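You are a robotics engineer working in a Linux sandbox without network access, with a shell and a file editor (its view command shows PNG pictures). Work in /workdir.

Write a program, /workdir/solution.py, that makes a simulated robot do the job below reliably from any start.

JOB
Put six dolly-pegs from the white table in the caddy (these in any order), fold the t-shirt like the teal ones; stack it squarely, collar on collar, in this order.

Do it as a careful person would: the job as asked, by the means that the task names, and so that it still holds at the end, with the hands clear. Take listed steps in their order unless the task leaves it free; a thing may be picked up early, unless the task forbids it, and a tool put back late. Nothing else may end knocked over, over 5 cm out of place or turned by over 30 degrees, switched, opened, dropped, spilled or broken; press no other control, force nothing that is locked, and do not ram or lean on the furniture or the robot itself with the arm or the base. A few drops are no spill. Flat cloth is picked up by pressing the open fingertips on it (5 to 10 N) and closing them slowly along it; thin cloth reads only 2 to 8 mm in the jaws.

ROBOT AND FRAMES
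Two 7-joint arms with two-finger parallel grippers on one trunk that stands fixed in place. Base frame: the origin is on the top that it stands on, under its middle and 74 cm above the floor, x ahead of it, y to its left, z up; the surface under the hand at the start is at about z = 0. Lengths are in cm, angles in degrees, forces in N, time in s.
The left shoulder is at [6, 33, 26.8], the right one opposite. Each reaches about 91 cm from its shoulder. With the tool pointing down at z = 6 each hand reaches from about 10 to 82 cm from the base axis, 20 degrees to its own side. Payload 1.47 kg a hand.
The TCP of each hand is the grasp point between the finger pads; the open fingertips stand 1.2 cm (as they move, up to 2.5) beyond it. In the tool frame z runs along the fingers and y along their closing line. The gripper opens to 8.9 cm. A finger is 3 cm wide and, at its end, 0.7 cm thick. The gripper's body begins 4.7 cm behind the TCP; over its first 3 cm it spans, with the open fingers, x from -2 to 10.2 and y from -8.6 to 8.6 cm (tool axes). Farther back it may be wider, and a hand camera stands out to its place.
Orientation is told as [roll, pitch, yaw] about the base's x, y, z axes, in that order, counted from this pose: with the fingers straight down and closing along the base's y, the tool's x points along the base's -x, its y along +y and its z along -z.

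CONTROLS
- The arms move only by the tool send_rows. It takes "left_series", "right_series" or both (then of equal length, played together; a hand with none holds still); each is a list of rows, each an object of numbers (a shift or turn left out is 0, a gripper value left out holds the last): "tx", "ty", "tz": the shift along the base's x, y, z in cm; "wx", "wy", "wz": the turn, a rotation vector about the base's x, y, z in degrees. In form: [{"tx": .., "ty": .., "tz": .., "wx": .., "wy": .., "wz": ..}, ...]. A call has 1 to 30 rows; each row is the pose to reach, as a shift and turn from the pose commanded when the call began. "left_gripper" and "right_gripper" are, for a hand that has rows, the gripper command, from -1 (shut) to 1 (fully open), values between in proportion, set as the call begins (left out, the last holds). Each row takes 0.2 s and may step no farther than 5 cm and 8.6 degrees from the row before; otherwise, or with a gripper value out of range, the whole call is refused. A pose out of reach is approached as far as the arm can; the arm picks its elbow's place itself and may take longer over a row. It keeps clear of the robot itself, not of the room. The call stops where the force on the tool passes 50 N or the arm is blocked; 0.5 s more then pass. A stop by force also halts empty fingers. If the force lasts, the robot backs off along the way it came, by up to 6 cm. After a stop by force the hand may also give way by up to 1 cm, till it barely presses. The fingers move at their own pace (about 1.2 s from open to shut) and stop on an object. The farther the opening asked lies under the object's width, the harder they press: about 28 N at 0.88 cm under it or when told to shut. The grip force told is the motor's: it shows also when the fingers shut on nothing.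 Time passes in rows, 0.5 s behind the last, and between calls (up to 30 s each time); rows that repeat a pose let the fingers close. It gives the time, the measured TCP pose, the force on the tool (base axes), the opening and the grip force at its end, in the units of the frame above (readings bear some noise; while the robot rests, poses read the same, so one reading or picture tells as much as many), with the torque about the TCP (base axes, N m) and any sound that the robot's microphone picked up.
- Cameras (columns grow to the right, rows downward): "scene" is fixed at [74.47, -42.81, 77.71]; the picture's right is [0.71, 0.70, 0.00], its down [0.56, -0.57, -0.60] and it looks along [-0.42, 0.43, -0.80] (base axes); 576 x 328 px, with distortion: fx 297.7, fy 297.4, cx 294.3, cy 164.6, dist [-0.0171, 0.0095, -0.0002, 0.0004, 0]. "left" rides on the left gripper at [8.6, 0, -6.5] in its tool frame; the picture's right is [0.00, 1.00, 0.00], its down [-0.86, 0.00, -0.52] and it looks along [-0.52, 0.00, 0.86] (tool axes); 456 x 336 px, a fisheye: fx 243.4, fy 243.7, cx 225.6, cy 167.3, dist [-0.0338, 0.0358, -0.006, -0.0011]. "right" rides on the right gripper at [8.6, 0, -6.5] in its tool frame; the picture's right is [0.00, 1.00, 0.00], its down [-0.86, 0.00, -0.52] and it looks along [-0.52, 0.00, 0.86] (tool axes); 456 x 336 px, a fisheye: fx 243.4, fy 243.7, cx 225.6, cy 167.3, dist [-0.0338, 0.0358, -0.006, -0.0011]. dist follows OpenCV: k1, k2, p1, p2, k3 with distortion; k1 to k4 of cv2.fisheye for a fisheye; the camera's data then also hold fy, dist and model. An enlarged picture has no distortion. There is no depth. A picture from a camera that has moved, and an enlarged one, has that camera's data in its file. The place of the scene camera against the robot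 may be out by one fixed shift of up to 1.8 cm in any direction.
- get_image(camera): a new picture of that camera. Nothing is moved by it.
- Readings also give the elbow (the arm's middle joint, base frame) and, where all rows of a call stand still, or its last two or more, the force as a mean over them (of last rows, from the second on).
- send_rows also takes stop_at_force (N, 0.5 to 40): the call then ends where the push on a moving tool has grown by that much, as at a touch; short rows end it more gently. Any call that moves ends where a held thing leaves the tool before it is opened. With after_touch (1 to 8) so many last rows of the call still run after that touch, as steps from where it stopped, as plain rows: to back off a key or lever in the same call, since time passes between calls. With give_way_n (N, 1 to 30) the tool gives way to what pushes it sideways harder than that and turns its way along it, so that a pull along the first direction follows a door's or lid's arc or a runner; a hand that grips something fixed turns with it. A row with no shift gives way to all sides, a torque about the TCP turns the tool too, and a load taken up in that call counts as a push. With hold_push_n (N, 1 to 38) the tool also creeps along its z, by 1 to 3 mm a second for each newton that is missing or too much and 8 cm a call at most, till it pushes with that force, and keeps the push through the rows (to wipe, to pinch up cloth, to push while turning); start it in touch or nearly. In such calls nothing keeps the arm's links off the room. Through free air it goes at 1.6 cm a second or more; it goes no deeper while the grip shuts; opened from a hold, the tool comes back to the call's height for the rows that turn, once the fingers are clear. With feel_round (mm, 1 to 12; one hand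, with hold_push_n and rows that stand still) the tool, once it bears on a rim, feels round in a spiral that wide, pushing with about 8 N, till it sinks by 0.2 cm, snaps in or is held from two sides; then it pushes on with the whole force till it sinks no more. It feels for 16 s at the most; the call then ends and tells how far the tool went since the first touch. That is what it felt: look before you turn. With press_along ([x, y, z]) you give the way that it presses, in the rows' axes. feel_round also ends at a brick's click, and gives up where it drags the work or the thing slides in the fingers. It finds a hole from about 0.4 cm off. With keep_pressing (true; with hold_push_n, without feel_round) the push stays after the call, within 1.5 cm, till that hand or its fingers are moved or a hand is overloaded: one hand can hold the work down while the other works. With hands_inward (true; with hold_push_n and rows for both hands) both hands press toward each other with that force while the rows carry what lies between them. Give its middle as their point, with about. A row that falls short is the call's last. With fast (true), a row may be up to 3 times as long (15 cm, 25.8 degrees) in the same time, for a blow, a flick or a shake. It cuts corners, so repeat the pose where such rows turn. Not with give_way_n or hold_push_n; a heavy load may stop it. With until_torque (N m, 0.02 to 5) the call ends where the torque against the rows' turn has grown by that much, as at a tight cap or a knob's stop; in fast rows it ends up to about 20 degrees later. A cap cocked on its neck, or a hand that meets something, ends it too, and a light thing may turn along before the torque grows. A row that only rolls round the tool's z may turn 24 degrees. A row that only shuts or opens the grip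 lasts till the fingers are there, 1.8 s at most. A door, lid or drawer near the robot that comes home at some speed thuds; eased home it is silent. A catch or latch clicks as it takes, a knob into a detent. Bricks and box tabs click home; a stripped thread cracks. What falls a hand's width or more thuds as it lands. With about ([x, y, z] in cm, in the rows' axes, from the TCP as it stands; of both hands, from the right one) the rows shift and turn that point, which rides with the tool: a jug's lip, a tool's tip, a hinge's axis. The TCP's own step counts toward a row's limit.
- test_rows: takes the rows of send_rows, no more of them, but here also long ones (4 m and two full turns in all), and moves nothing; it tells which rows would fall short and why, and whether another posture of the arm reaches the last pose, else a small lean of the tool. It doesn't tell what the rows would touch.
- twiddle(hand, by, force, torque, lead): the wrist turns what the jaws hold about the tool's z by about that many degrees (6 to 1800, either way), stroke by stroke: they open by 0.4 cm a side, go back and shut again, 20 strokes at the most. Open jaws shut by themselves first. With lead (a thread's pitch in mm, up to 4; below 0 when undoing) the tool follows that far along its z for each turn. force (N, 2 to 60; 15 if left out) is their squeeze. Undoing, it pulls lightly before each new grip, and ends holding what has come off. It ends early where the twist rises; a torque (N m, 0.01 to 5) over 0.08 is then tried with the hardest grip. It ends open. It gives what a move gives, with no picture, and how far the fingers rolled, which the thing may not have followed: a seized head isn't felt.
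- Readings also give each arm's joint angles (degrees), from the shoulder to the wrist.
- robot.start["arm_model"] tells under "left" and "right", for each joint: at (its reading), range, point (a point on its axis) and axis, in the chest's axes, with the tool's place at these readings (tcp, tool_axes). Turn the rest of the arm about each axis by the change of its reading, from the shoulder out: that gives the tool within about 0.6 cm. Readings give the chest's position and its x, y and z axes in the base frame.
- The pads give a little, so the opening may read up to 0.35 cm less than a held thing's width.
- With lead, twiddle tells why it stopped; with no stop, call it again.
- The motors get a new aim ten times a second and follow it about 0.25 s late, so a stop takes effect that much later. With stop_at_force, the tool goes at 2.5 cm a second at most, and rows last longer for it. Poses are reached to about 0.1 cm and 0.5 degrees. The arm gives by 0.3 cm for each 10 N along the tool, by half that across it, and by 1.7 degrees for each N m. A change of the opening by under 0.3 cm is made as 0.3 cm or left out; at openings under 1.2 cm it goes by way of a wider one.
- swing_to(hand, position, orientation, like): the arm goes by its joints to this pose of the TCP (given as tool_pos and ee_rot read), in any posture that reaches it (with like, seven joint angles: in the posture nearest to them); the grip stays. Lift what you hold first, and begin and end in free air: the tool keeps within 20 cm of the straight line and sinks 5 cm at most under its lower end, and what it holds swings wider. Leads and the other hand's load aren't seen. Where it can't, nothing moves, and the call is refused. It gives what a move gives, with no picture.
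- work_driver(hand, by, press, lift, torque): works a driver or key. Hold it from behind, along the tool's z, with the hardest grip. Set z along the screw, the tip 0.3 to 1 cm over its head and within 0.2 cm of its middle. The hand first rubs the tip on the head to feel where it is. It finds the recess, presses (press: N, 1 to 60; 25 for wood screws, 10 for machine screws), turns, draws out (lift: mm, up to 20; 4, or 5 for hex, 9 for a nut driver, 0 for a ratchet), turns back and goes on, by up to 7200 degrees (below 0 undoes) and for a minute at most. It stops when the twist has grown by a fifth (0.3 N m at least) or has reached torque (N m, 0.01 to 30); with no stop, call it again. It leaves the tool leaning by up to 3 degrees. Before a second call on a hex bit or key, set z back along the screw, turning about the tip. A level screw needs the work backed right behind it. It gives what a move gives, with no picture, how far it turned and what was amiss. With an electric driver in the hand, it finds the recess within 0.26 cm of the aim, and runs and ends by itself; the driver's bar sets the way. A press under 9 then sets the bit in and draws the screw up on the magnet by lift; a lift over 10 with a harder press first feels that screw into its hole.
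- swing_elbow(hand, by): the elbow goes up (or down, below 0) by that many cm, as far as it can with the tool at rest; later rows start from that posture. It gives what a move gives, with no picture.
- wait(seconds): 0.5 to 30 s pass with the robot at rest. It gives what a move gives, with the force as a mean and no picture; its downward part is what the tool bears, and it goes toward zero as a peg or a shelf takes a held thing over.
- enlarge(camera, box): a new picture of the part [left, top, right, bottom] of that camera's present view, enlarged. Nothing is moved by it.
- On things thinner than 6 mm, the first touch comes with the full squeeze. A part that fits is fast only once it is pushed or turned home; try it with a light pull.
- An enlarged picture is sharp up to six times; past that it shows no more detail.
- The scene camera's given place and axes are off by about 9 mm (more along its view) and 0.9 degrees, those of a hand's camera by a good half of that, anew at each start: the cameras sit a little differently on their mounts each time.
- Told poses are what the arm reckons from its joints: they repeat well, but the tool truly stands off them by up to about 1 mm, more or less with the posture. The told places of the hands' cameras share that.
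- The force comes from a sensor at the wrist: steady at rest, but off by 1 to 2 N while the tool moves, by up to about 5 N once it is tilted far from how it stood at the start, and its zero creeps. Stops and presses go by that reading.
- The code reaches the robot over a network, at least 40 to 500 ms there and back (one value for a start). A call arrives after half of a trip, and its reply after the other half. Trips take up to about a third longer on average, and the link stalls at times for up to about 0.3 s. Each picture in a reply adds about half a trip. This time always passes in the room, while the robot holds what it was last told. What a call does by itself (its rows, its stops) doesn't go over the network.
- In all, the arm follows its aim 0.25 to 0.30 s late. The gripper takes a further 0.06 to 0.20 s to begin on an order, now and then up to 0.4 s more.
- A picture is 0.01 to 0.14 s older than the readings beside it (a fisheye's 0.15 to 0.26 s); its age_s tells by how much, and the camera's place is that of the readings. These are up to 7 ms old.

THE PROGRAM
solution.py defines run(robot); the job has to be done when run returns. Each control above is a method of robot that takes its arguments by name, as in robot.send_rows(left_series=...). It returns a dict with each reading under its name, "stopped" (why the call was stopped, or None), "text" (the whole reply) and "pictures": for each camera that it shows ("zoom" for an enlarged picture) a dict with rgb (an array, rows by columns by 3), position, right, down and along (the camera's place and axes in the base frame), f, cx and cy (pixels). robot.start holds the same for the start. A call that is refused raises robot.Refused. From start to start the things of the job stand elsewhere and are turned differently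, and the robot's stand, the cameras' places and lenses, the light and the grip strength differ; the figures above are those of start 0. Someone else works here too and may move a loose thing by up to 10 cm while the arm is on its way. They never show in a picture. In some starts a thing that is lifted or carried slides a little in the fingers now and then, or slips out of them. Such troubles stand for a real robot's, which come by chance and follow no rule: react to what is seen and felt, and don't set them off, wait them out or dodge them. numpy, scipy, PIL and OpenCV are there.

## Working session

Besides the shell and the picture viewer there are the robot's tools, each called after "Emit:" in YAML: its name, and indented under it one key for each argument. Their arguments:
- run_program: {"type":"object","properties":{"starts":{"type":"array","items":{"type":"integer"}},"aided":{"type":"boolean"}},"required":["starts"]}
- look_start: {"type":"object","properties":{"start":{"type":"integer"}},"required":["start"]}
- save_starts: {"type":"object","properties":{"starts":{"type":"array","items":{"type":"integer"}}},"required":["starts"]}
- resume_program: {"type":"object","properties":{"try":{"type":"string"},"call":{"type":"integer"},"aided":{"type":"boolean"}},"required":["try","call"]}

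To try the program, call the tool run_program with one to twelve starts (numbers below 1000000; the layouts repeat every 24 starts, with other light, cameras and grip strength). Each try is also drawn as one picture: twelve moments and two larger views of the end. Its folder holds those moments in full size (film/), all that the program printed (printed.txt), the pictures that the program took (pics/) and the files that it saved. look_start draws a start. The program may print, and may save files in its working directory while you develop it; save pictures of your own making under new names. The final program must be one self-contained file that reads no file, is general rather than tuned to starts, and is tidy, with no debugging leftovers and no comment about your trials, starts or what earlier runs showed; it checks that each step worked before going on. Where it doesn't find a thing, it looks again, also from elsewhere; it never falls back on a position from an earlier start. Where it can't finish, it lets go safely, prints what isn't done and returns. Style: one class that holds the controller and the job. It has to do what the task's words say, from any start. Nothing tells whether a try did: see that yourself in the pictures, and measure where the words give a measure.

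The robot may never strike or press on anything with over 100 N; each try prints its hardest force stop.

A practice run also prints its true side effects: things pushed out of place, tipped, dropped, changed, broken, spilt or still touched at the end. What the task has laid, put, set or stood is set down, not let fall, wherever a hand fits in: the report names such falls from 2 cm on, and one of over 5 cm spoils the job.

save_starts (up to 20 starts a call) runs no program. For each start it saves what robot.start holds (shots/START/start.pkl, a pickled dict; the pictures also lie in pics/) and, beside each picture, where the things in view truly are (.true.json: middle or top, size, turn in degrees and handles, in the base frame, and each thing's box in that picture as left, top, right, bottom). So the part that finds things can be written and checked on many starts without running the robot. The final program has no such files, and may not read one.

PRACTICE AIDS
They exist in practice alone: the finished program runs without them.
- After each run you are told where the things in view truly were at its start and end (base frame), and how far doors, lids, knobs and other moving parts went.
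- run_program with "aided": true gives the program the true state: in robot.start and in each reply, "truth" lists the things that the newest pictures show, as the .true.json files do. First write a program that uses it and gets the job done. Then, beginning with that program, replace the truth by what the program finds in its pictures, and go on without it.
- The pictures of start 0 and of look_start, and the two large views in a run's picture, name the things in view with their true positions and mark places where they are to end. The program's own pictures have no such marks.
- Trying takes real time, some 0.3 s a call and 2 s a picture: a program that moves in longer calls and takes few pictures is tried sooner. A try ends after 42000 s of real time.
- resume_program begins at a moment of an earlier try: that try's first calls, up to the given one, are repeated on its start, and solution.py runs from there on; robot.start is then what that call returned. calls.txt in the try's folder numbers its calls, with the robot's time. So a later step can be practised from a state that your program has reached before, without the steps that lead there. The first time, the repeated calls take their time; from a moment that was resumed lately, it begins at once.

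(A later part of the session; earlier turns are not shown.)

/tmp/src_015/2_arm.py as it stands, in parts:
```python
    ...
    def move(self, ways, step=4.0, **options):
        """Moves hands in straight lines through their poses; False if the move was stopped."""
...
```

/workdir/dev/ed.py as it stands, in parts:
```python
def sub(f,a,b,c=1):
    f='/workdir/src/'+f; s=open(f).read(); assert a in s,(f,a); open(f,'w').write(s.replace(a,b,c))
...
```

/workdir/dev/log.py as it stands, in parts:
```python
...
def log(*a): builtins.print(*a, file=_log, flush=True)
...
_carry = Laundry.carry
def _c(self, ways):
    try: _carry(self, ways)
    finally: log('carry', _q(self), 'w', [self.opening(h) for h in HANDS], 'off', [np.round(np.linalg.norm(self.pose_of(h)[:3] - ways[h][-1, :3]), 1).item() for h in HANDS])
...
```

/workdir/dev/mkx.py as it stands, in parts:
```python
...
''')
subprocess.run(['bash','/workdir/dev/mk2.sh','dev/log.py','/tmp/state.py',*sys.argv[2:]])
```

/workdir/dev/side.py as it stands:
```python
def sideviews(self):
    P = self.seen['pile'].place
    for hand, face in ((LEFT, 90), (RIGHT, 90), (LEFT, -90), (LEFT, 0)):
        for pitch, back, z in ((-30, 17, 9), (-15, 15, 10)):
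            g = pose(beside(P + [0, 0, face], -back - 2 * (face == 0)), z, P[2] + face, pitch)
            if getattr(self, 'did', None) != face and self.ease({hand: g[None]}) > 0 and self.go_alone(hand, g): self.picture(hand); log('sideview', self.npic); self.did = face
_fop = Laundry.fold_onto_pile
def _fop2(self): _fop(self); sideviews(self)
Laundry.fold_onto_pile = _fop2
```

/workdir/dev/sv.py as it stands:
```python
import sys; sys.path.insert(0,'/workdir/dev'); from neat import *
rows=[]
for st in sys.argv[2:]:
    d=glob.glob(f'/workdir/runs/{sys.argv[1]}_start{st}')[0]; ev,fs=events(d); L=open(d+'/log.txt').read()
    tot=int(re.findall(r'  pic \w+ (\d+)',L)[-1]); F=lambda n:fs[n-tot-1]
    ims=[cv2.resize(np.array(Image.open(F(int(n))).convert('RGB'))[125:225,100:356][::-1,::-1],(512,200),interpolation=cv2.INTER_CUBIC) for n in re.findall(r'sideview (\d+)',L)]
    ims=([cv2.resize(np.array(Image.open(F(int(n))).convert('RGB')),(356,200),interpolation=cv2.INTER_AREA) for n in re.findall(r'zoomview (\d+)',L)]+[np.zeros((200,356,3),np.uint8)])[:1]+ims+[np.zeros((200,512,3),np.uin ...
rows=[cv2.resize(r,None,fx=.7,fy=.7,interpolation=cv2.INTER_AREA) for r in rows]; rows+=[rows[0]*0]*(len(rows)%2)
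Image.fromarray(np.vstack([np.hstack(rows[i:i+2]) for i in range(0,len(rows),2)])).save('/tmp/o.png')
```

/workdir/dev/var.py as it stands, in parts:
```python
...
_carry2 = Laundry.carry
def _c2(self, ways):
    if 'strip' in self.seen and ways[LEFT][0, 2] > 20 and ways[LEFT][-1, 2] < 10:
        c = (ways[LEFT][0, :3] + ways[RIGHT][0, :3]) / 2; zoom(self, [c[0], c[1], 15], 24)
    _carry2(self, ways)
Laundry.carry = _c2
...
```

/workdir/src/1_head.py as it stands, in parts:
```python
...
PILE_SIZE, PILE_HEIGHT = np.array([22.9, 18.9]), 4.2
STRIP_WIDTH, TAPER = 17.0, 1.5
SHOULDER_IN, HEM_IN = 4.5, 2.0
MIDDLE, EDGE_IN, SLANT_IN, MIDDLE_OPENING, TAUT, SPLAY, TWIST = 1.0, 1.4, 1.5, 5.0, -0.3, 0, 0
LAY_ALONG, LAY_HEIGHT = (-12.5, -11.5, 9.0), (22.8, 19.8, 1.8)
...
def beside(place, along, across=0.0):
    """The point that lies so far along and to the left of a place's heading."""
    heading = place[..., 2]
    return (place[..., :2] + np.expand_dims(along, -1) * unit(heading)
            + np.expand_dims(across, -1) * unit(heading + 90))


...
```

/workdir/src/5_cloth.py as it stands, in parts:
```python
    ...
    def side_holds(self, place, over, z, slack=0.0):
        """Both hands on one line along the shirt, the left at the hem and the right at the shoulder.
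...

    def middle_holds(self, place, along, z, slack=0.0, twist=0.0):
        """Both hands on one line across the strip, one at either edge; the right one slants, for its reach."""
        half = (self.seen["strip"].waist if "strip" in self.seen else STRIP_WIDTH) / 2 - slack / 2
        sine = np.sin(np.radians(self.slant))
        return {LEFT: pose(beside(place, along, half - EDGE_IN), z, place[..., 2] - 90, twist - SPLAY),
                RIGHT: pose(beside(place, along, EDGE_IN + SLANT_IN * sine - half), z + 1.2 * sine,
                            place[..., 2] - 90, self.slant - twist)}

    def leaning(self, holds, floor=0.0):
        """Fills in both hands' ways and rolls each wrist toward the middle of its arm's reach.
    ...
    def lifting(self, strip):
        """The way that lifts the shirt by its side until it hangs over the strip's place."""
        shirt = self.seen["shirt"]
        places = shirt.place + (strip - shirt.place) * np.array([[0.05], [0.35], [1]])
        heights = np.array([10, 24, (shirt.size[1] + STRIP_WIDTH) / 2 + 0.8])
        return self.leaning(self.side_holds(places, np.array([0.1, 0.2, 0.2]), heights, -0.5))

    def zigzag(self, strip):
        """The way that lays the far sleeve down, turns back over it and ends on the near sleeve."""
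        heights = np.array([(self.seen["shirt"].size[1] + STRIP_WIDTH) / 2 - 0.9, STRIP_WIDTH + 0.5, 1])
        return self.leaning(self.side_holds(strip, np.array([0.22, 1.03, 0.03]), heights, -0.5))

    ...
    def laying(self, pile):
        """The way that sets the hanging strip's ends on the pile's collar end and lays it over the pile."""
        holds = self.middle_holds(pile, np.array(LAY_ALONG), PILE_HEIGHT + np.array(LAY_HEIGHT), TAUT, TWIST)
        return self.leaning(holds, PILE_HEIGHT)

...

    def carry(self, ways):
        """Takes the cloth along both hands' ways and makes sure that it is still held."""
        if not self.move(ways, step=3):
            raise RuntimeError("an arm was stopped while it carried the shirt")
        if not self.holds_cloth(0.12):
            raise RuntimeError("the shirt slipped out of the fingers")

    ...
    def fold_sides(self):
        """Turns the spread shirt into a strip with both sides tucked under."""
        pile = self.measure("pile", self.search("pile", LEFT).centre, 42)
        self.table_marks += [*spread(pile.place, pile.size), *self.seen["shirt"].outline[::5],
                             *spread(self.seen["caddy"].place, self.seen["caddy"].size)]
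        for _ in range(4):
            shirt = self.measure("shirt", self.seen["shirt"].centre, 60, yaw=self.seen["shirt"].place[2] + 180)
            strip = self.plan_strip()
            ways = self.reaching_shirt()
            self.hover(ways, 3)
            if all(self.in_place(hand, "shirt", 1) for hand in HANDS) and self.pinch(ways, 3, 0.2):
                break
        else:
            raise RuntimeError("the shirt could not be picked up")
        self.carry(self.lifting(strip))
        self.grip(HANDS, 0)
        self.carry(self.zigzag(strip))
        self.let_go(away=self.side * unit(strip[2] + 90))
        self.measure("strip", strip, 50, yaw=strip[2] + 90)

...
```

```bash
cd /workdir && PYTHONPATH=dev python3 - <<'E'
from ed import *
sub('src/1_head.py','STRIP_WIDTH, TAPER = 17.0, 1.5','STRIP_WIDTH, TAPER = 16.6, 0.0\nZIG_STEP, SIDE_TAUT, ARC = 3, -0.5, 0.0\nLAY_ACROSS = (0.6, 0.6, 0.1)')
sub('src/5_cloth.py','def middle_holds(self, place, along, z, slack=0.0, twist=0.0):','def middle_holds(self, place, along, z, slack=0.0, twist=0.0, across=0.0):')
sub('src/5_cloth.py','beside(place, along, half - EDGE_IN)','beside(place, along, across + half - EDGE_IN)')
sub('src/5_cloth.py','beside(place, along, EDGE_IN + SLANT_IN * sine - half)','beside(place, along, across + EDGE_IN + SLANT_IN * sine - half)')
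sub('src/5_cloth.py','PILE_HEIGHT + np.array(LAY_HEIGHT), TAUT, TWIST)','PILE_HEIGHT + np.array(LAY_HEIGHT), TAUT, TWIST, np.array(LAY_ACROSS))')
sub('src/5_cloth.py','''heights = np.array([(self.seen["shirt"].size[1] + STRIP_WIDTH) / 2 - 0.9, STRIP_WIDTH + 0.5, 1])
        return self.leaning(self.side_holds(strip, np.array([0.22, 1.03, 0.03]), heights, -0.5))''','''heights = np.array([(self.seen["shirt"].size[1] + STRIP_WIDTH) / 2 - 0.9, STRIP_WIDTH + 0.5, STRIP_WIDTH / 2 + 0.75 + ARC, 1])
        return self.leaning(self.side_holds(strip, np.array([0.22, 1.03, 0.53 - ARC / STRIP_WIDTH, 0.03]), heights, SIDE_TAUT))''')
sub('src/5_cloth.py','np.array([0.1, 0.2, 0.2]), heights, -0.5))','np.array([0.1, 0.2, 0.2]), heights, SIDE_TAUT))')
sub('src/5_cloth.py','''    def carry(self, ways):''','''    def carry(self, ways, step=3.0):''')
sub('src/5_cloth.py','if not self.move(ways, step=3):','if not self.move(ways, step=step):')
sub('src/5_cloth.py','self.carry(self.zigzag(strip))','self.carry(self.zigzag(strip), ZIG_STEP)')
sub('dev/log.py','''def _c(self, ways):
    try: _carry(self, ways)''','''def _c(self, ways, *a, **k):
    try: _carry(self, ways, *a, **k)''')
sub('dev/var.py','def _c2(self, ways):','def _c2(self, ways, *a, **k):')
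sub('dev/var.py','_carry2(self, ways)','_carry2(self, ways, *a, **k)')
E
cat > /tmp/v.py <<'E'
VARIANTS = {}
for i, lay in enumerate([3, 6, 13, 23, 8, 16, 11, 22, 4, 0, 15, 20]):
    VARIANTS[lay] = dict(TAUT=(0.4, 0.9, 1.4)[i % 3], TWIST=(0, -6)[i // 6], **[dict(ZIG_STEP=1.5), dict(ARC=1.6)][i // 3 % 2])
E
bash dev/mk2.sh dev/log.py dev/side.py dev/var.py /tmp/v.py && cat dev/t3.py | head -30
```

```text
import sys,time,glob; sys.path.insert(0,'/workdir/dev'); from lay import layouts
exec(''.join(open(f).read() for f in sorted(glob.glob('/workdir/src/[1-6]_*.py'))))
np.set_printoptions(precision=0,suppress=True,linewidth=200)
def world(Lo):
    J=Laundry(SimpleNamespace(start=Lo['st'])); mk=lambda p,sz:SimpleNamespace(place=p,centre=p[:2],size=np.array(sz),on_cloth=False)
    J.seen=dict(caddy=mk(Lo['caddy'],[15,13]),shirt=mk(Lo['shirt'],[44.6,51.3]),pile=mk(Lo['pile'],[21.5,17.7]))
    sh=Lo['shirt']; J.table_marks+=[*Lo['pegs'][:,:2],*spread(Lo['pile'],[21.5,17.7]),*spread(Lo['caddy'],[15,13]),*beside(sh,np.array([22.3,22.3,-12,-12,-22.3,-22.3]),np.array([16.6,-16.6,25.5,-25.5,7,-7]))]
    return J
if __name__=='__main__':
  for s,Lo in layouts().items():
    if Lo['caddy'] is None or Lo['pile'] is None or (len(sys.argv)>1 and str(s) not in sys.argv[1:]): continue
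    J=world(Lo); t=time.time(); sh=Lo['shirt']
    try:
        strip=J.plan_strip(); t1=time.time()-t
        _,berth,poses=J.plan_berth(strip[None],np.zeros(1))
        J.pile_home=Lo['pile']; places,ps,costs=J.pushes(berth,np.arange(1,45,1.),25); off=places[:,-1]-Lo['pile']; miss=np.hypot(np.linalg.norm(off[:,:2],axis=1),off[:,2]/6)
        best=np.argsort(miss+.3*costs)[:400]; ok=best[J.push_room(ps[best])>0]
        print(s,'shirt',sh,'strip',strip,'pile',Lo['pile'],'berth',berth,'gap %.1f'%apart(strip,[44.6,18],berth,PILE_SIZE),'ease grip %.1f lift %.1f zig %.1f pick %.1f lay %.1f carry %.1f push %.1f'%(J.ease(J.reaching_shirt()),J.ease(J.lifting(strip)).min(),J.ease(J.zigzag(strip)).min(),J.ease(J.picking(strip)),J.ease(J.laying(berth)).min(),J.ease(J.carrying(strip,berth)),J.push_room(poses[None])[0]),'back %.1f'%(miss[ok[0]] if len(ok) else -1),'t %.1f %.1f'%(t1,time.time()-t-t1))
    except RuntimeError as e: print(s,e)Traceback (most recent call last):
  File "<stdin>", line 2, in <module>
  File "/workdir/dev/ed.py", line 2, in sub
    f='/workdir/src/'+f; s=open(f).read(); assert a in s,(f,a); open(f,'w').write(s.replace(a,b,c))
                           ~~~~^^^
FileNotFoundError: [Errno 2] No such file or directory: '/workdir/src/src/1_head.py'
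```

Emit:
run_program:
  starts: [3,6,13,23,8,16,11,22,4,0,15,20]

```text
start 3: the program ran to its end; ended at 222 s after 97 calls; force stops 0; side effects: tee pile was pushed out of place; picture: runs/018_start3/film.png
truly, at the start (base frame, cm): dolly-peg middle [8.3, -23.1, 0.8], turned -137.0 degrees; caddy top [24.9, -8.3, 0.4], turned 170.0 degrees; dolly-peg middle [53.5, -20.6, 0.8], turned -109.0 degrees; dolly-peg middle [45.9, -2.8, 0.8], turned 120.0 degrees; dolly-peg middle [43.3, -24.4, 0.8], turned -82.0 degrees; dolly-peg middle [33.2, -32.9, 0.8], turned 170.0 degrees; dolly-peg middle [55.8, -30.5, 0.8], turned -104.0 degrees; small orange t-shirt middle [45.4, 24.0, 0.2], its own corners (two of the hem, then the upper outer ends) [[68.5, 7.3, 0.2], [68.6, 40.6, 0.2], [33.9, 49.2, 0.3], [33.9, -1.2, 0.3]], the middle of its top edge [25.1, 24.0, 0.2], 100% lying open; caddy middle [24.9, -8.3, 2.5], turned 170.0 degrees
truly, at the end (base frame, cm): dolly-peg middle [8.3, -23.1, 0.8], turned -137.0 degrees; caddy top [24.9, -8.3, 0.4], turned 170.0 degrees; dolly-peg middle [53.5, -20.6, 0.8], turned -109.0 degrees; dolly-peg middle [45.9, -2.8, 0.8], turned 120.0 degrees; dolly-peg middle [43.3, -24.4, 0.8], turned -82.0 degrees; dolly-peg middle [33.2, -32.9, 0.8], turned 170.0 degrees; dolly-peg middle [55.8, -30.5, 0.8], turned -104.0 degrees; small orange t-shirt middle [48.3, 35.0, 5.4], its own corners (two of the hem, then the upper outer ends) [[39.7, 29.0, 4.5], [39.4, 38.5, 5.3], [43.0, 33.4, 4.6], [41.8, 38.0, 6.1]], the middle of its top edge [36.7, 35.0, 4.3], 29% lying open; folded teal t-shirt middle [47.3, 35.3, 3.1], turned 93.0 degrees; folded teal t-shirt middle [46.4, 35.2, 1.0], turned 93.0 degrees

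start 6: the program ran to its end; ended at 206 s after 99 calls; force stops 0; side effects: tee pile was pushed out of place; picture: runs/018_start6/film.png
truly, at the start (base frame, cm): dolly-peg middle [46.3, -32.3, 0.8], turned -93.0 degrees; caddy top [25.1, -29.2, 0.4], turned 94.0 degrees; dolly-peg middle [54.6, -13.1, 0.8], turned -83.0 degrees; dolly-peg middle [22.9, -14.5, 0.8], turned -42.0 degrees; dolly-peg middle [48.3, -23.2, 0.8], turned -134.0 degrees; dolly-peg middle [16.6, -6.0, 0.8], turned 41.0 degrees; dolly-peg middle [10.1, -18.5, 0.8], turned -45.0 degrees; small orange t-shirt middle [38.4, 24.0, 0.2], its own corners (two of the hem, then the upper outer ends) [[61.1, 6.8, 0.2], [62.0, 40.0, 0.2], [27.6, 49.5, 0.3], [26.3, -0.9, 0.3]], the middle of its top edge [18.1, 24.5, 0.2], 100% lying open; caddy middle [25.1, -29.2, 2.5], turned 94.0 degrees
truly, at the end (base frame, cm): dolly-peg middle [46.3, -32.3, 0.8], turned -93.0 degrees; caddy top [25.1, -29.2, 0.4], turned 94.0 degrees; dolly-peg middle [54.6, -13.1, 0.8], turned -83.0 degrees; dolly-peg middle [22.9, -14.5, 0.8], turned -42.0 degrees; dolly-peg middle [48.3, -23.2, 0.8], turned -134.0 degrees; dolly-peg middle [16.6, -6.0, 0.8], turned 41.0 degrees; dolly-peg middle [10.1, -18.5, 0.8], turned -45.0 degrees; small orange t-shirt middle [36.5, 48.1, 5.8], its own corners (two of the hem, then the upper outer ends) [[29.8, 45.1, 4.4], [30.9, 53.8, 4.9], [31.3, 50.8, 6.4], [28.6, 46.1, 4.6]], the middle of its top edge [24.3, 50.5, 5.8], 32% lying open; folded teal t-shirt middle [36.4, 47.6, 3.1], turned 81.0 degrees; folded teal t-shirt middle [35.4, 48.8, 1.0], turned 80.0 degrees; caddy middle [25.1, -29.2, 2.5], turned 94.0 degrees

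start 13: the program ran to its end; ended at 156 s after 89 calls; force stops 0; side effects: tee pile was pushed out of place; picture: runs/018_start13/film.png
truly, at the start (base frame, cm): dolly-peg middle [22.4, -40.3, 0.8], turned -70.0 degrees; caddy top [34.1, -24.3, 0.4], turned -91.0 degrees; dolly-peg middle [62.5, -32.0, 0.8], turned 86.0 degrees; dolly-peg middle [50.2, -20.2, 0.8], turned 148.0 degrees; dolly-peg middle [20.5, -17.0, 0.8], turned -126.0 degrees; dolly-peg middle [54.2, -32.2, 0.8], turned 163.0 degrees; dolly-peg middle [48.5, -12.1, 0.8], turned -63.0 degrees; small orange t-shirt middle [44.3, 19.0, 0.2], its own corners (two of the hem, then the upper outer ends) [[68.0, 3.2, 0.2], [66.8, 36.4, 0.2], [31.9, 43.8, 0.3], [33.7, -6.7, 0.3]], the middle of its top edge [24.0, 18.2, 0.2], 100% lying open; caddy middle [34.1, -24.3, 2.5], turned -91.0 degrees
truly, at the end (base frame, cm): dolly-peg middle [22.4, -40.3, 0.8], turned -70.0 degrees; caddy top [34.1, -24.3, 0.4], turned -91.0 degrees; dolly-peg middle [62.5, -32.0, 0.8], turned 86.0 degrees; dolly-peg middle [50.2, -20.2, 0.8], turned 148.0 degrees; dolly-peg middle [20.5, -17.0, 0.8], turned -126.0 degrees; dolly-peg middle [54.2, -32.2, 0.8], turned 163.0 degrees; dolly-peg middle [48.5, -12.1, 0.8], turned -63.0 degrees; small orange t-shirt middle [51.2, 39.1, 5.4], its own corners (two of the hem, then the upper outer ends) [[40.0, 32.5, 3.9], [43.2, 45.0, 4.8], [47.4, 39.6, 4.8], [48.7, 46.2, 5.7]], the middle of its top edge [39.7, 42.2, 4.3], 29% lying open; folded teal t-shirt middle [50.2, 40.0, 3.1], turned 76.0 degrees; folded teal t-shirt middle [49.5, 40.9, 1.0], turned 75.0 degrees; caddy middle [34.1, -24.3, 2.5], turned -91.0 degrees

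start 23: the program ran to its end; ended at 175 s after 96 calls; force stops 0; side effects: tee pile was pushed out of place; picture: runs/018_start23/film.png
truly, at the start (base frame, cm): dolly-peg middle [49.5, -31.9, 0.8], turned 75.0 degrees; caddy top [8.6, -16.4, 0.4], turned -98.0 degrees; dolly-peg middle [30.9, -15.4, 0.8], turned 19.0 degrees; dolly-peg middle [26.3, -24.6, 0.8], turned -36.0 degrees; dolly-peg middle [34.7, -27.7, 0.8], turned 78.0 degrees; dolly-peg middle [54.0, -8.5, 0.8], turned 91.0 degrees; dolly-peg middle [45.2, -22.5, 0.8], turned -173.0 degrees; small orange t-shirt middle [35.0, 17.3, 0.2], its own corners (two of the hem, then the upper outer ends) [[59.2, 2.1, 0.2], [57.0, 35.4, 0.2], [21.9, 41.7, 0.3], [25.2, -8.7, 0.3]], the middle of its top edge [14.7, 16.0, 0.2], 100% lying open
truly, at the end (base frame, cm): dolly-peg middle [49.5, -31.9, 0.8], turned 75.0 degrees; caddy top [8.6, -16.4, 0.4], turned -98.0 degrees; dolly-peg middle [30.9, -15.4, 0.8], turned 19.0 degrees; dolly-peg middle [26.3, -24.6, 0.8], turned -36.0 degrees; dolly-peg middle [34.7, -27.7, 0.8], turned 78.0 degrees; dolly-peg middle [54.0, -8.5, 0.8], turned 91.0 degrees; dolly-peg middle [45.2, -22.5, 0.8], turned -173.0 degrees; small orange t-shirt middle [39.1, 47.0, 5.5], its own corners (two of the hem, then the upper outer ends) [[29.2, 38.7, 4.4], [32.0, 54.4, 4.6], [34.3, 45.9, 4.6], [34.3, 52.1, 6.7]], the middle of its top edge [27.9, 47.8, 4.3], 30% lying open; folded teal t-shirt middle [38.0, 47.7, 3.1], turned 82.0 degrees; folded teal t-shirt middle [37.1, 48.8, 1.0], turned 81.0 degrees

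start 8: the program ran to its end; ended at 224 s after 121 calls; force stops 0; side effects: tee pile was pushed out of place; picture: runs/018_start8/film.png
truly, at the start (base frame, cm): dolly-peg middle [20.5, -27.6, 0.8], turned -44.0 degrees; caddy top [1.9, -16.1, 0.4], turned -110.0 degrees; dolly-peg middle [51.7, -4.3, 0.8], turned -145.0 degrees; dolly-peg middle [61.6, -24.9, 0.8], turned -94.0 degrees; dolly-peg middle [41.3, -19.5, 0.8], turned 151.0 degrees; dolly-peg middle [26.9, -19.2, 0.8], turned -93.0 degrees; dolly-peg middle [50.1, -31.5, 0.8], turned 56.0 degrees; small orange t-shirt middle [42.2, 23.9, 0.2], its own corners (two of the hem, then the upper outer ends) [[66.0, 8.2, 0.2], [64.6, 41.5, 0.2], [29.6, 48.6, 0.3], [31.8, -1.8, 0.3]], the middle of its top edge [21.9, 23.0, 0.2], 100% lying open
truly, at the end (base frame, cm): dolly-peg middle [20.5, -27.6, 0.8], turned -44.0 degrees; caddy top [1.9, -16.1, 0.4], turned -110.0 degrees; dolly-peg middle [51.7, -4.3, 0.8], turned -145.0 degrees; dolly-peg middle [61.6, -24.9, 0.8], turned -94.0 degrees; dolly-peg middle [41.3, -19.5, 0.8], turned 151.0 degrees; dolly-peg middle [26.9, -19.2, 0.8], turned -93.0 degrees; dolly-peg middle [50.1, -31.5, 0.8], turned 56.0 degrees; small orange t-shirt middle [38.8, 42.7, 5.4], its own corners (two of the hem, then the upper outer ends) [[29.4, 34.4, 4.7], [29.6, 44.0, 5.1], [33.5, 41.0, 4.6], [32.9, 47.9, 7.0]], the middle of its top edge [27.9, 41.3, 4.3], 28% lying open; folded teal t-shirt middle [38.0, 43.1, 3.1], turned 94.0 degrees; folded teal t-shirt middle [36.9, 43.0, 1.0], turned 93.0 degrees

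start 16: the program ran to its end; ended at 220 s after 118 calls; force stops 0; side effects: tee pile was pushed out of place; picture: runs/018_start16/film.png
truly, at the start (base frame, cm): dolly-peg middle [56.9, -24.2, 0.8], turned 99.0 degrees; caddy top [23.0, -33.0, 0.4], turned 109.0 degrees; dolly-peg middle [20.4, -16.8, 0.8], turned -105.0 degrees; dolly-peg middle [53.0, -35.4, 0.8], turned -29.0 degrees; dolly-peg middle [41.6, -23.9, 0.8], turned -161.0 degrees; dolly-peg middle [68.4, -10.6, 0.8], turned -127.0 degrees; dolly-peg middle [68.8, -27.3, 0.8], turned 36.0 degrees; small orange t-shirt middle [39.7, 18.6, 0.2], its own corners (two of the hem, then the upper outer ends) [[63.2, 2.5, 0.2], [62.5, 35.8, 0.2], [27.6, 43.5, 0.3], [28.8, -6.9, 0.3]], the middle of its top edge [19.4, 18.1, 0.2], 100% lying open; caddy middle [23.0, -33.0, 2.5], turned 109.0 degrees
truly, at the end (base frame, cm): dolly-peg middle [56.9, -24.2, 0.8], turned 99.0 degrees; caddy top [23.0, -33.0, 0.4], turned 109.0 degrees; dolly-peg middle [20.4, -16.8, 0.8], turned -105.0 degrees; dolly-peg middle [53.0, -35.4, 0.8], turned -29.0 degrees; dolly-peg middle [41.6, -23.9, 0.8], turned -161.0 degrees; dolly-peg middle [68.4, -10.6, 0.8], turned -127.0 degrees; dolly-peg middle [68.8, -27.3, 0.8], turned 36.0 degrees; small orange t-shirt middle [49.6, 32.9, 5.4], its own corners (two of the hem, then the upper outer ends) [[41.2, 26.6, 4.4], [39.7, 34.6, 5.0], [45.1, 31.4, 4.6], [42.9, 37.6, 5.7]], the middle of its top edge [38.0, 32.4, 4.3], 28% lying open; folded teal t-shirt middle [48.2, 33.1, 3.1], turned 94.0 degrees; folded teal t-shirt middle [47.2, 32.8, 1.0], turned 94.0 degrees; caddy middle [23.0, -33.0, 2.5], turned 109.0 degrees

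start 11: the program ran to its end; ended at 171 s after 94 calls; force stops 0; side effects: tee pile was pushed out of place; picture: runs/018_start11/film.png
truly, at the start (base frame, cm): dolly-peg middle [15.0, -19.3, 0.8], turned -9.0 degrees; caddy top [33.0, -22.1, 0.4], turned 93.0 degrees; dolly-peg middle [42.8, -10.3, 0.8], turned 83.0 degrees; dolly-peg middle [55.2, -7.6, 0.8], turned -45.0 degrees; dolly-peg middle [57.7, -24.8, 0.8], turned -136.0 degrees; dolly-peg middle [47.6, -22.6, 0.8], turned 42.0 degrees; dolly-peg middle [29.5, -38.5, 0.8], turned 15.0 degrees; small orange t-shirt middle [45.4, 19.0, 0.2], its own corners (two of the hem, then the upper outer ends) [[68.5, 2.3, 0.2], [68.5, 35.6, 0.2], [33.9, 44.2, 0.3], [33.9, -6.2, 0.3]], the middle of its top edge [25.1, 19.0, 0.2], 100% lying open; caddy middle [33.0, -22.1, 2.5], turned 93.0 degrees
truly, at the end (base frame, cm): dolly-peg middle [15.0, -19.3, 0.8], turned -9.0 degrees; caddy top [33.0, -22.1, 0.4], turned 93.0 degrees; dolly-peg middle [42.8, -10.3, 0.8], turned 83.0 degrees; dolly-peg middle [55.2, -7.6, 0.8], turned -45.0 degrees; dolly-peg middle [57.7, -24.8, 0.8], turned -136.0 degrees; dolly-peg middle [47.6, -22.6, 0.8], turned 42.0 degrees; dolly-peg middle [29.5, -38.5, 0.8], turned 15.0 degrees; small orange t-shirt middle [40.9, 48.8, 5.4], its own corners (two of the hem, then the upper outer ends) [[29.7, 40.6, 4.1], [33.0, 54.5, 4.8], [35.8, 48.7, 4.6], [37.0, 55.1, 6.0]], the middle of its top edge [29.5, 51.2, 4.3], 30% lying open; folded teal t-shirt middle [40.0, 49.3, 3.1], turned 78.0 degrees; folded teal t-shirt middle [39.3, 50.3, 1.0], turned 77.0 degrees; yellow pumpkin middle [-3.0, 63.0, 7.9], turned -75.0 degrees; striped squash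 middle [-7.0, 43.0, 5.1], turned -35.0 degrees

start 22: the program ran to its end; ended at 185 s after 103 calls; force stops 0; side effects: tee pile was pushed out of place; picture: runs/018_start22/film.png
truly, at the start (base frame, cm): dolly-peg middle [61.6, -20.7, 0.8], turned 16.0 degrees; caddy top [10.9, -16.5, 0.4], turned 69.0 degrees; dolly-peg middle [61.7, -3.6, 0.8], turned 131.0 degrees; dolly-peg middle [47.0, -25.8, 0.8], turned 92.0 degrees; dolly-peg middle [49.7, -31.1, 0.8], turned -77.0 degrees; dolly-peg middle [35.7, -24.0, 0.8], turned 72.0 degrees; dolly-peg middle [63.0, -35.9, 0.8], turned 4.0 degrees; small orange t-shirt middle [39.8, 20.6, 0.2], its own corners (two of the hem, then the upper outer ends) [[63.4, 4.5, 0.2], [62.5, 37.8, 0.2], [27.7, 45.5, 0.3], [29.0, -4.9, 0.3]], the middle of its top edge [19.5, 20.0, 0.2], 100% lying open
truly, at the end (base frame, cm): dolly-peg middle [61.6, -20.7, 0.8], turned 16.0 degrees; caddy top [10.9, -16.5, 0.4], turned 69.0 degrees; dolly-peg middle [61.7, -3.6, 0.8], turned 131.0 degrees; dolly-peg middle [47.0, -25.8, 0.8], turned 92.0 degrees; dolly-peg middle [49.7, -31.1, 0.8], turned -77.0 degrees; dolly-peg middle [35.7, -24.0, 0.8], turned 72.0 degrees; dolly-peg middle [63.0, -35.9, 0.8], turned 4.0 degrees; small orange t-shirt middle [43.3, 46.2, 5.5], its own corners (two of the hem, then the upper outer ends) [[33.6, 42.9, 5.0], [35.0, 51.8, 4.6], [37.6, 44.7, 4.9], [37.1, 51.2, 5.7]], the middle of its top edge [31.9, 46.9, 4.3], 28% lying open; folded teal t-shirt middle [42.2, 46.9, 3.1], turned 82.0 degrees; folded teal t-shirt middle [41.4, 48.0, 1.0], turned 81.0 degrees

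start 4: the program ran to its end; ended at 186 s after 91 calls; force stops 0; side effects: tee pile was pushed out of place; picture: runs/018_start4/film.png
truly, at the start (base frame, cm): dolly-peg middle [52.6, -33.0, 0.8], turned 123.0 degrees; caddy top [12.6, -12.8, 0.4], turned 169.0 degrees; dolly-peg middle [38.9, -29.3, 0.8], turned -18.0 degrees; dolly-peg middle [25.6, -20.9, 0.8], turned -9.0 degrees; dolly-peg middle [61.1, -11.1, 0.8], turned 41.0 degrees; dolly-peg middle [61.6, -35.4, 0.8], turned 165.0 degrees; dolly-peg middle [68.7, -22.1, 0.8], turned 17.0 degrees; small orange t-shirt middle [47.2, 19.4, 0.2], its own corners (two of the hem, then the upper outer ends) [[70.6, 3.1, 0.2], [70.0, 36.4, 0.2], [35.3, 44.4, 0.3], [36.2, -6.0, 0.3]], the middle of its top edge [26.9, 19.0, 0.2], 100% lying open; caddy middle [12.6, -12.8, 2.5], turned 169.0 degrees
truly, at the end (base frame, cm): dolly-peg middle [52.6, -33.0, 0.8], turned 123.0 degrees; caddy top [12.6, -12.8, 0.4], turned 169.0 degrees; dolly-peg middle [38.9, -29.3, 0.8], turned -18.0 degrees; dolly-peg middle [25.6, -20.9, 0.8], turned -9.0 degrees; dolly-peg middle [61.1, -11.1, 0.8], turned 41.0 degrees; dolly-peg middle [61.6, -35.4, 0.8], turned 165.0 degrees; dolly-peg middle [68.7, -22.1, 0.8], turned 17.0 degrees; small orange t-shirt middle [48.9, 42.2, 5.4], its own corners (two of the hem, then the upper outer ends) [[39.4, 41.3, 4.6], [41.4, 46.7, 4.8], [42.9, 41.5, 4.8], [43.5, 48.4, 6.3]], the middle of its top edge [37.8, 44.5, 4.3], 27% lying open; folded teal t-shirt middle [48.2, 42.6, 3.1], turned 76.0 degrees; folded teal t-shirt middle [47.4, 43.5, 1.0], turned 75.0 degrees

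start 0: the program ran to its end; ended at 189 s after 112 calls; force stops 0; side effects: tee pile was pushed out of place; picture: runs/018_start0/film.png
truly, at the start (base frame, cm): dolly-peg middle [61.3, -26.0, 0.8], turned -85.0 degrees; caddy top [47.9, -12.6, 0.4], turned -35.0 degrees; dolly-peg middle [26.6, -22.9, 0.8], turned -155.0 degrees; dolly-peg middle [18.4, -21.4, 0.8], turned 49.0 degrees; dolly-peg middle [44.2, -29.1, 0.8], turned -132.0 degrees; dolly-peg middle [61.1, -18.4, 0.8], turned -173.0 degrees; dolly-peg middle [8.2, 7.7, 0.8], turned 14.0 degrees; small orange t-shirt middle [40.4, 24.0, 0.2], its own corners (two of the hem, then the upper outer ends) [[63.5, 7.3, 0.2], [63.6, 40.6, 0.2], [28.9, 49.2, 0.3], [28.9, -1.2, 0.3]], the middle of its top edge [20.1, 24.0, 0.2], 100% lying open; caddy middle [47.9, -12.6, 2.5], turned -35.0 degrees
truly, at the end (base frame, cm): dolly-peg middle [61.3, -26.0, 0.8], turned -85.0 degrees; caddy top [47.9, -12.6, 0.4], turned -35.0 degrees; dolly-peg middle [26.6, -22.9, 0.8], turned -155.0 degrees; dolly-peg middle [18.4, -21.4, 0.8], turned 49.0 degrees; dolly-peg middle [44.2, -29.1, 0.8], turned -132.0 degrees; dolly-peg middle [61.1, -18.4, 0.8], turned -173.0 degrees; dolly-peg middle [8.2, 7.7, 0.8], turned 14.0 degrees; small orange t-shirt middle [41.6, 47.8, 5.5], its own corners (two of the hem, then the upper outer ends) [[31.4, 41.2, 4.6], [33.8, 53.4, 5.1], [37.0, 48.5, 4.6], [37.6, 54.0, 7.2]], the middle of its top edge [30.1, 49.6, 4.3], 29% lying open; folded teal t-shirt middle [40.4, 48.5, 3.1], turned 81.0 degrees; folded teal t-shirt middle [39.8, 49.6, 1.0], turned 80.0 degrees; yellow pumpkin middle [-8.0, 68.0, 7.9], turned -75.0 degrees; striped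 squash middle [-12.0, 48.0, 5.1], turned -35.0 degrees

start 15: the program ran to its end; ended at 168 s after 100 calls; force stops 0; side effects: tee pile was pushed out of place; picture: runs/018_start15/film.png
truly, at the start (base frame, cm): dolly-peg middle [60.3, -28.8, 0.8], turned -86.0 degrees; caddy top [32.2, -15.2, 0.4], turned 87.0 degrees; dolly-peg middle [54.8, -4.5, 0.8], turned -20.0 degrees; dolly-peg middle [20.7, -38.3, 0.8], turned 157.0 degrees; dolly-peg middle [46.1, -23.2, 0.8], turned 0.0 degrees; dolly-peg middle [53.1, -34.3, 0.8], turned 9.0 degrees; dolly-peg middle [34.8, -40.2, 0.8], turned 81.0 degrees; small orange t-shirt middle [45.4, 19.0, 0.2], its own corners (two of the hem, then the upper outer ends) [[68.5, 2.3, 0.2], [68.6, 35.6, 0.2], [33.9, 44.2, 0.3], [33.9, -6.2, 0.3]], the middle of its top edge [25.1, 19.0, 0.2], 100% lying open; caddy middle [32.2, -15.2, 2.5], turned 87.0 degrees
truly, at the end (base frame, cm): dolly-peg middle [60.3, -28.8, 0.8], turned -86.0 degrees; caddy top [32.2, -15.2, 0.4], turned 87.0 degrees; dolly-peg middle [54.8, -4.5, 0.8], turned -20.0 degrees; dolly-peg middle [20.7, -38.3, 0.8], turned 157.0 degrees; dolly-peg middle [46.1, -23.2, 0.8], turned 0.0 degrees; dolly-peg middle [53.1, -34.3, 0.8], turned 9.0 degrees; dolly-peg middle [34.8, -40.2, 0.8], turned 81.0 degrees; small orange t-shirt middle [44.5, 46.4, 5.4], its own corners (two of the hem, then the upper outer ends) [[33.2, 38.0, 5.3], [37.6, 51.7, 4.9], [39.6, 46.3, 4.6], [40.6, 52.6, 6.0]], the middle of its top edge [33.3, 49.6, 4.3], 30% lying open; folded teal t-shirt middle [43.5, 46.9, 3.1], turned 74.0 degrees; folded teal t-shirt middle [42.8, 47.6, 1.0], turned 73.0 degrees; yellow pumpkin middle [-3.0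, 63.0, 7.9], turned -75.0 degrees

start 20: the program ran to its end; ended at 183 s after 93 calls; force stops 0; side effects: tee pile was pushed out of place; picture: runs/018_start20/film.png
truly, at the start (base frame, cm): dolly-peg middle [52.2, -31.2, 0.8], turned 91.0 degrees; caddy top [38.7, -16.1, 0.4], turned -179.0 degrees; dolly-peg middle [8.9, -11.1, 0.8], turned 172.0 degrees; dolly-peg middle [53.3, -23.1, 0.8], turned -115.0 degrees; dolly-peg middle [65.6, -23.0, 0.8], turned -111.0 degrees; dolly-peg middle [52.5, -36.3, 0.8], turned 114.0 degrees; dolly-peg middle [63.6, -6.8, 0.8], turned 24.0 degrees; small orange t-shirt middle [45.4, 19.0, 0.2], its own corners (two of the hem, then the upper outer ends) [[68.5, 2.3, 0.2], [68.6, 35.6, 0.2], [33.9, 44.2, 0.3], [33.9, -6.2, 0.3]], the middle of its top edge [25.1, 19.0, 0.2], 100% lying open; caddy middle [38.7, -16.1, 2.5], turned -179.0 degrees
truly, at the end (base frame, cm): dolly-peg middle [52.2, -31.2, 0.8], turned 91.0 degrees; caddy top [38.7, -16.1, 0.4], turned -179.0 degrees; dolly-peg middle [8.9, -11.1, 0.8], turned 172.0 degrees; dolly-peg middle [53.3, -23.1, 0.8], turned -115.0 degrees; dolly-peg middle [65.6, -23.0, 0.8], turned -111.0 degrees; dolly-peg middle [52.5, -36.3, 0.8], turned 114.0 degrees; dolly-peg middle [63.6, -6.8, 0.8], turned 24.0 degrees; small orange t-shirt middle [47.5, 44.7, 5.6], its own corners (two of the hem, then the upper outer ends) [[37.7, 42.6, 5.1], [40.5, 49.2, 4.6], [42.3, 44.4, 4.8], [42.7, 50.8, 6.4]], the middle of its top edge [36.4, 47.7, 4.3], 28% lying open; folded teal t-shirt middle [46.7, 45.0, 3.1], turned 77.0 degrees; folded teal t-shirt middle [45.9, 45.9, 1.0], turned 76.0 degrees; yellow pumpkin middle [-3.0, 63.0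, 7.9], turned -75.0 degrees; striped squash middle [-7.0, 43.0, 5.1], turned -35.0 degrees
```

```bash
cd /workdir && python3 dev/neat.py 018 3 6 13 23 8 16 11 22 4 0 15 20 && cp /tmp/o.png /tmp/o1.png && python3 dev/sv.py 018 3 6 13 23 8 16 11 22 4 0 15 20
```

```text
(no output)
```

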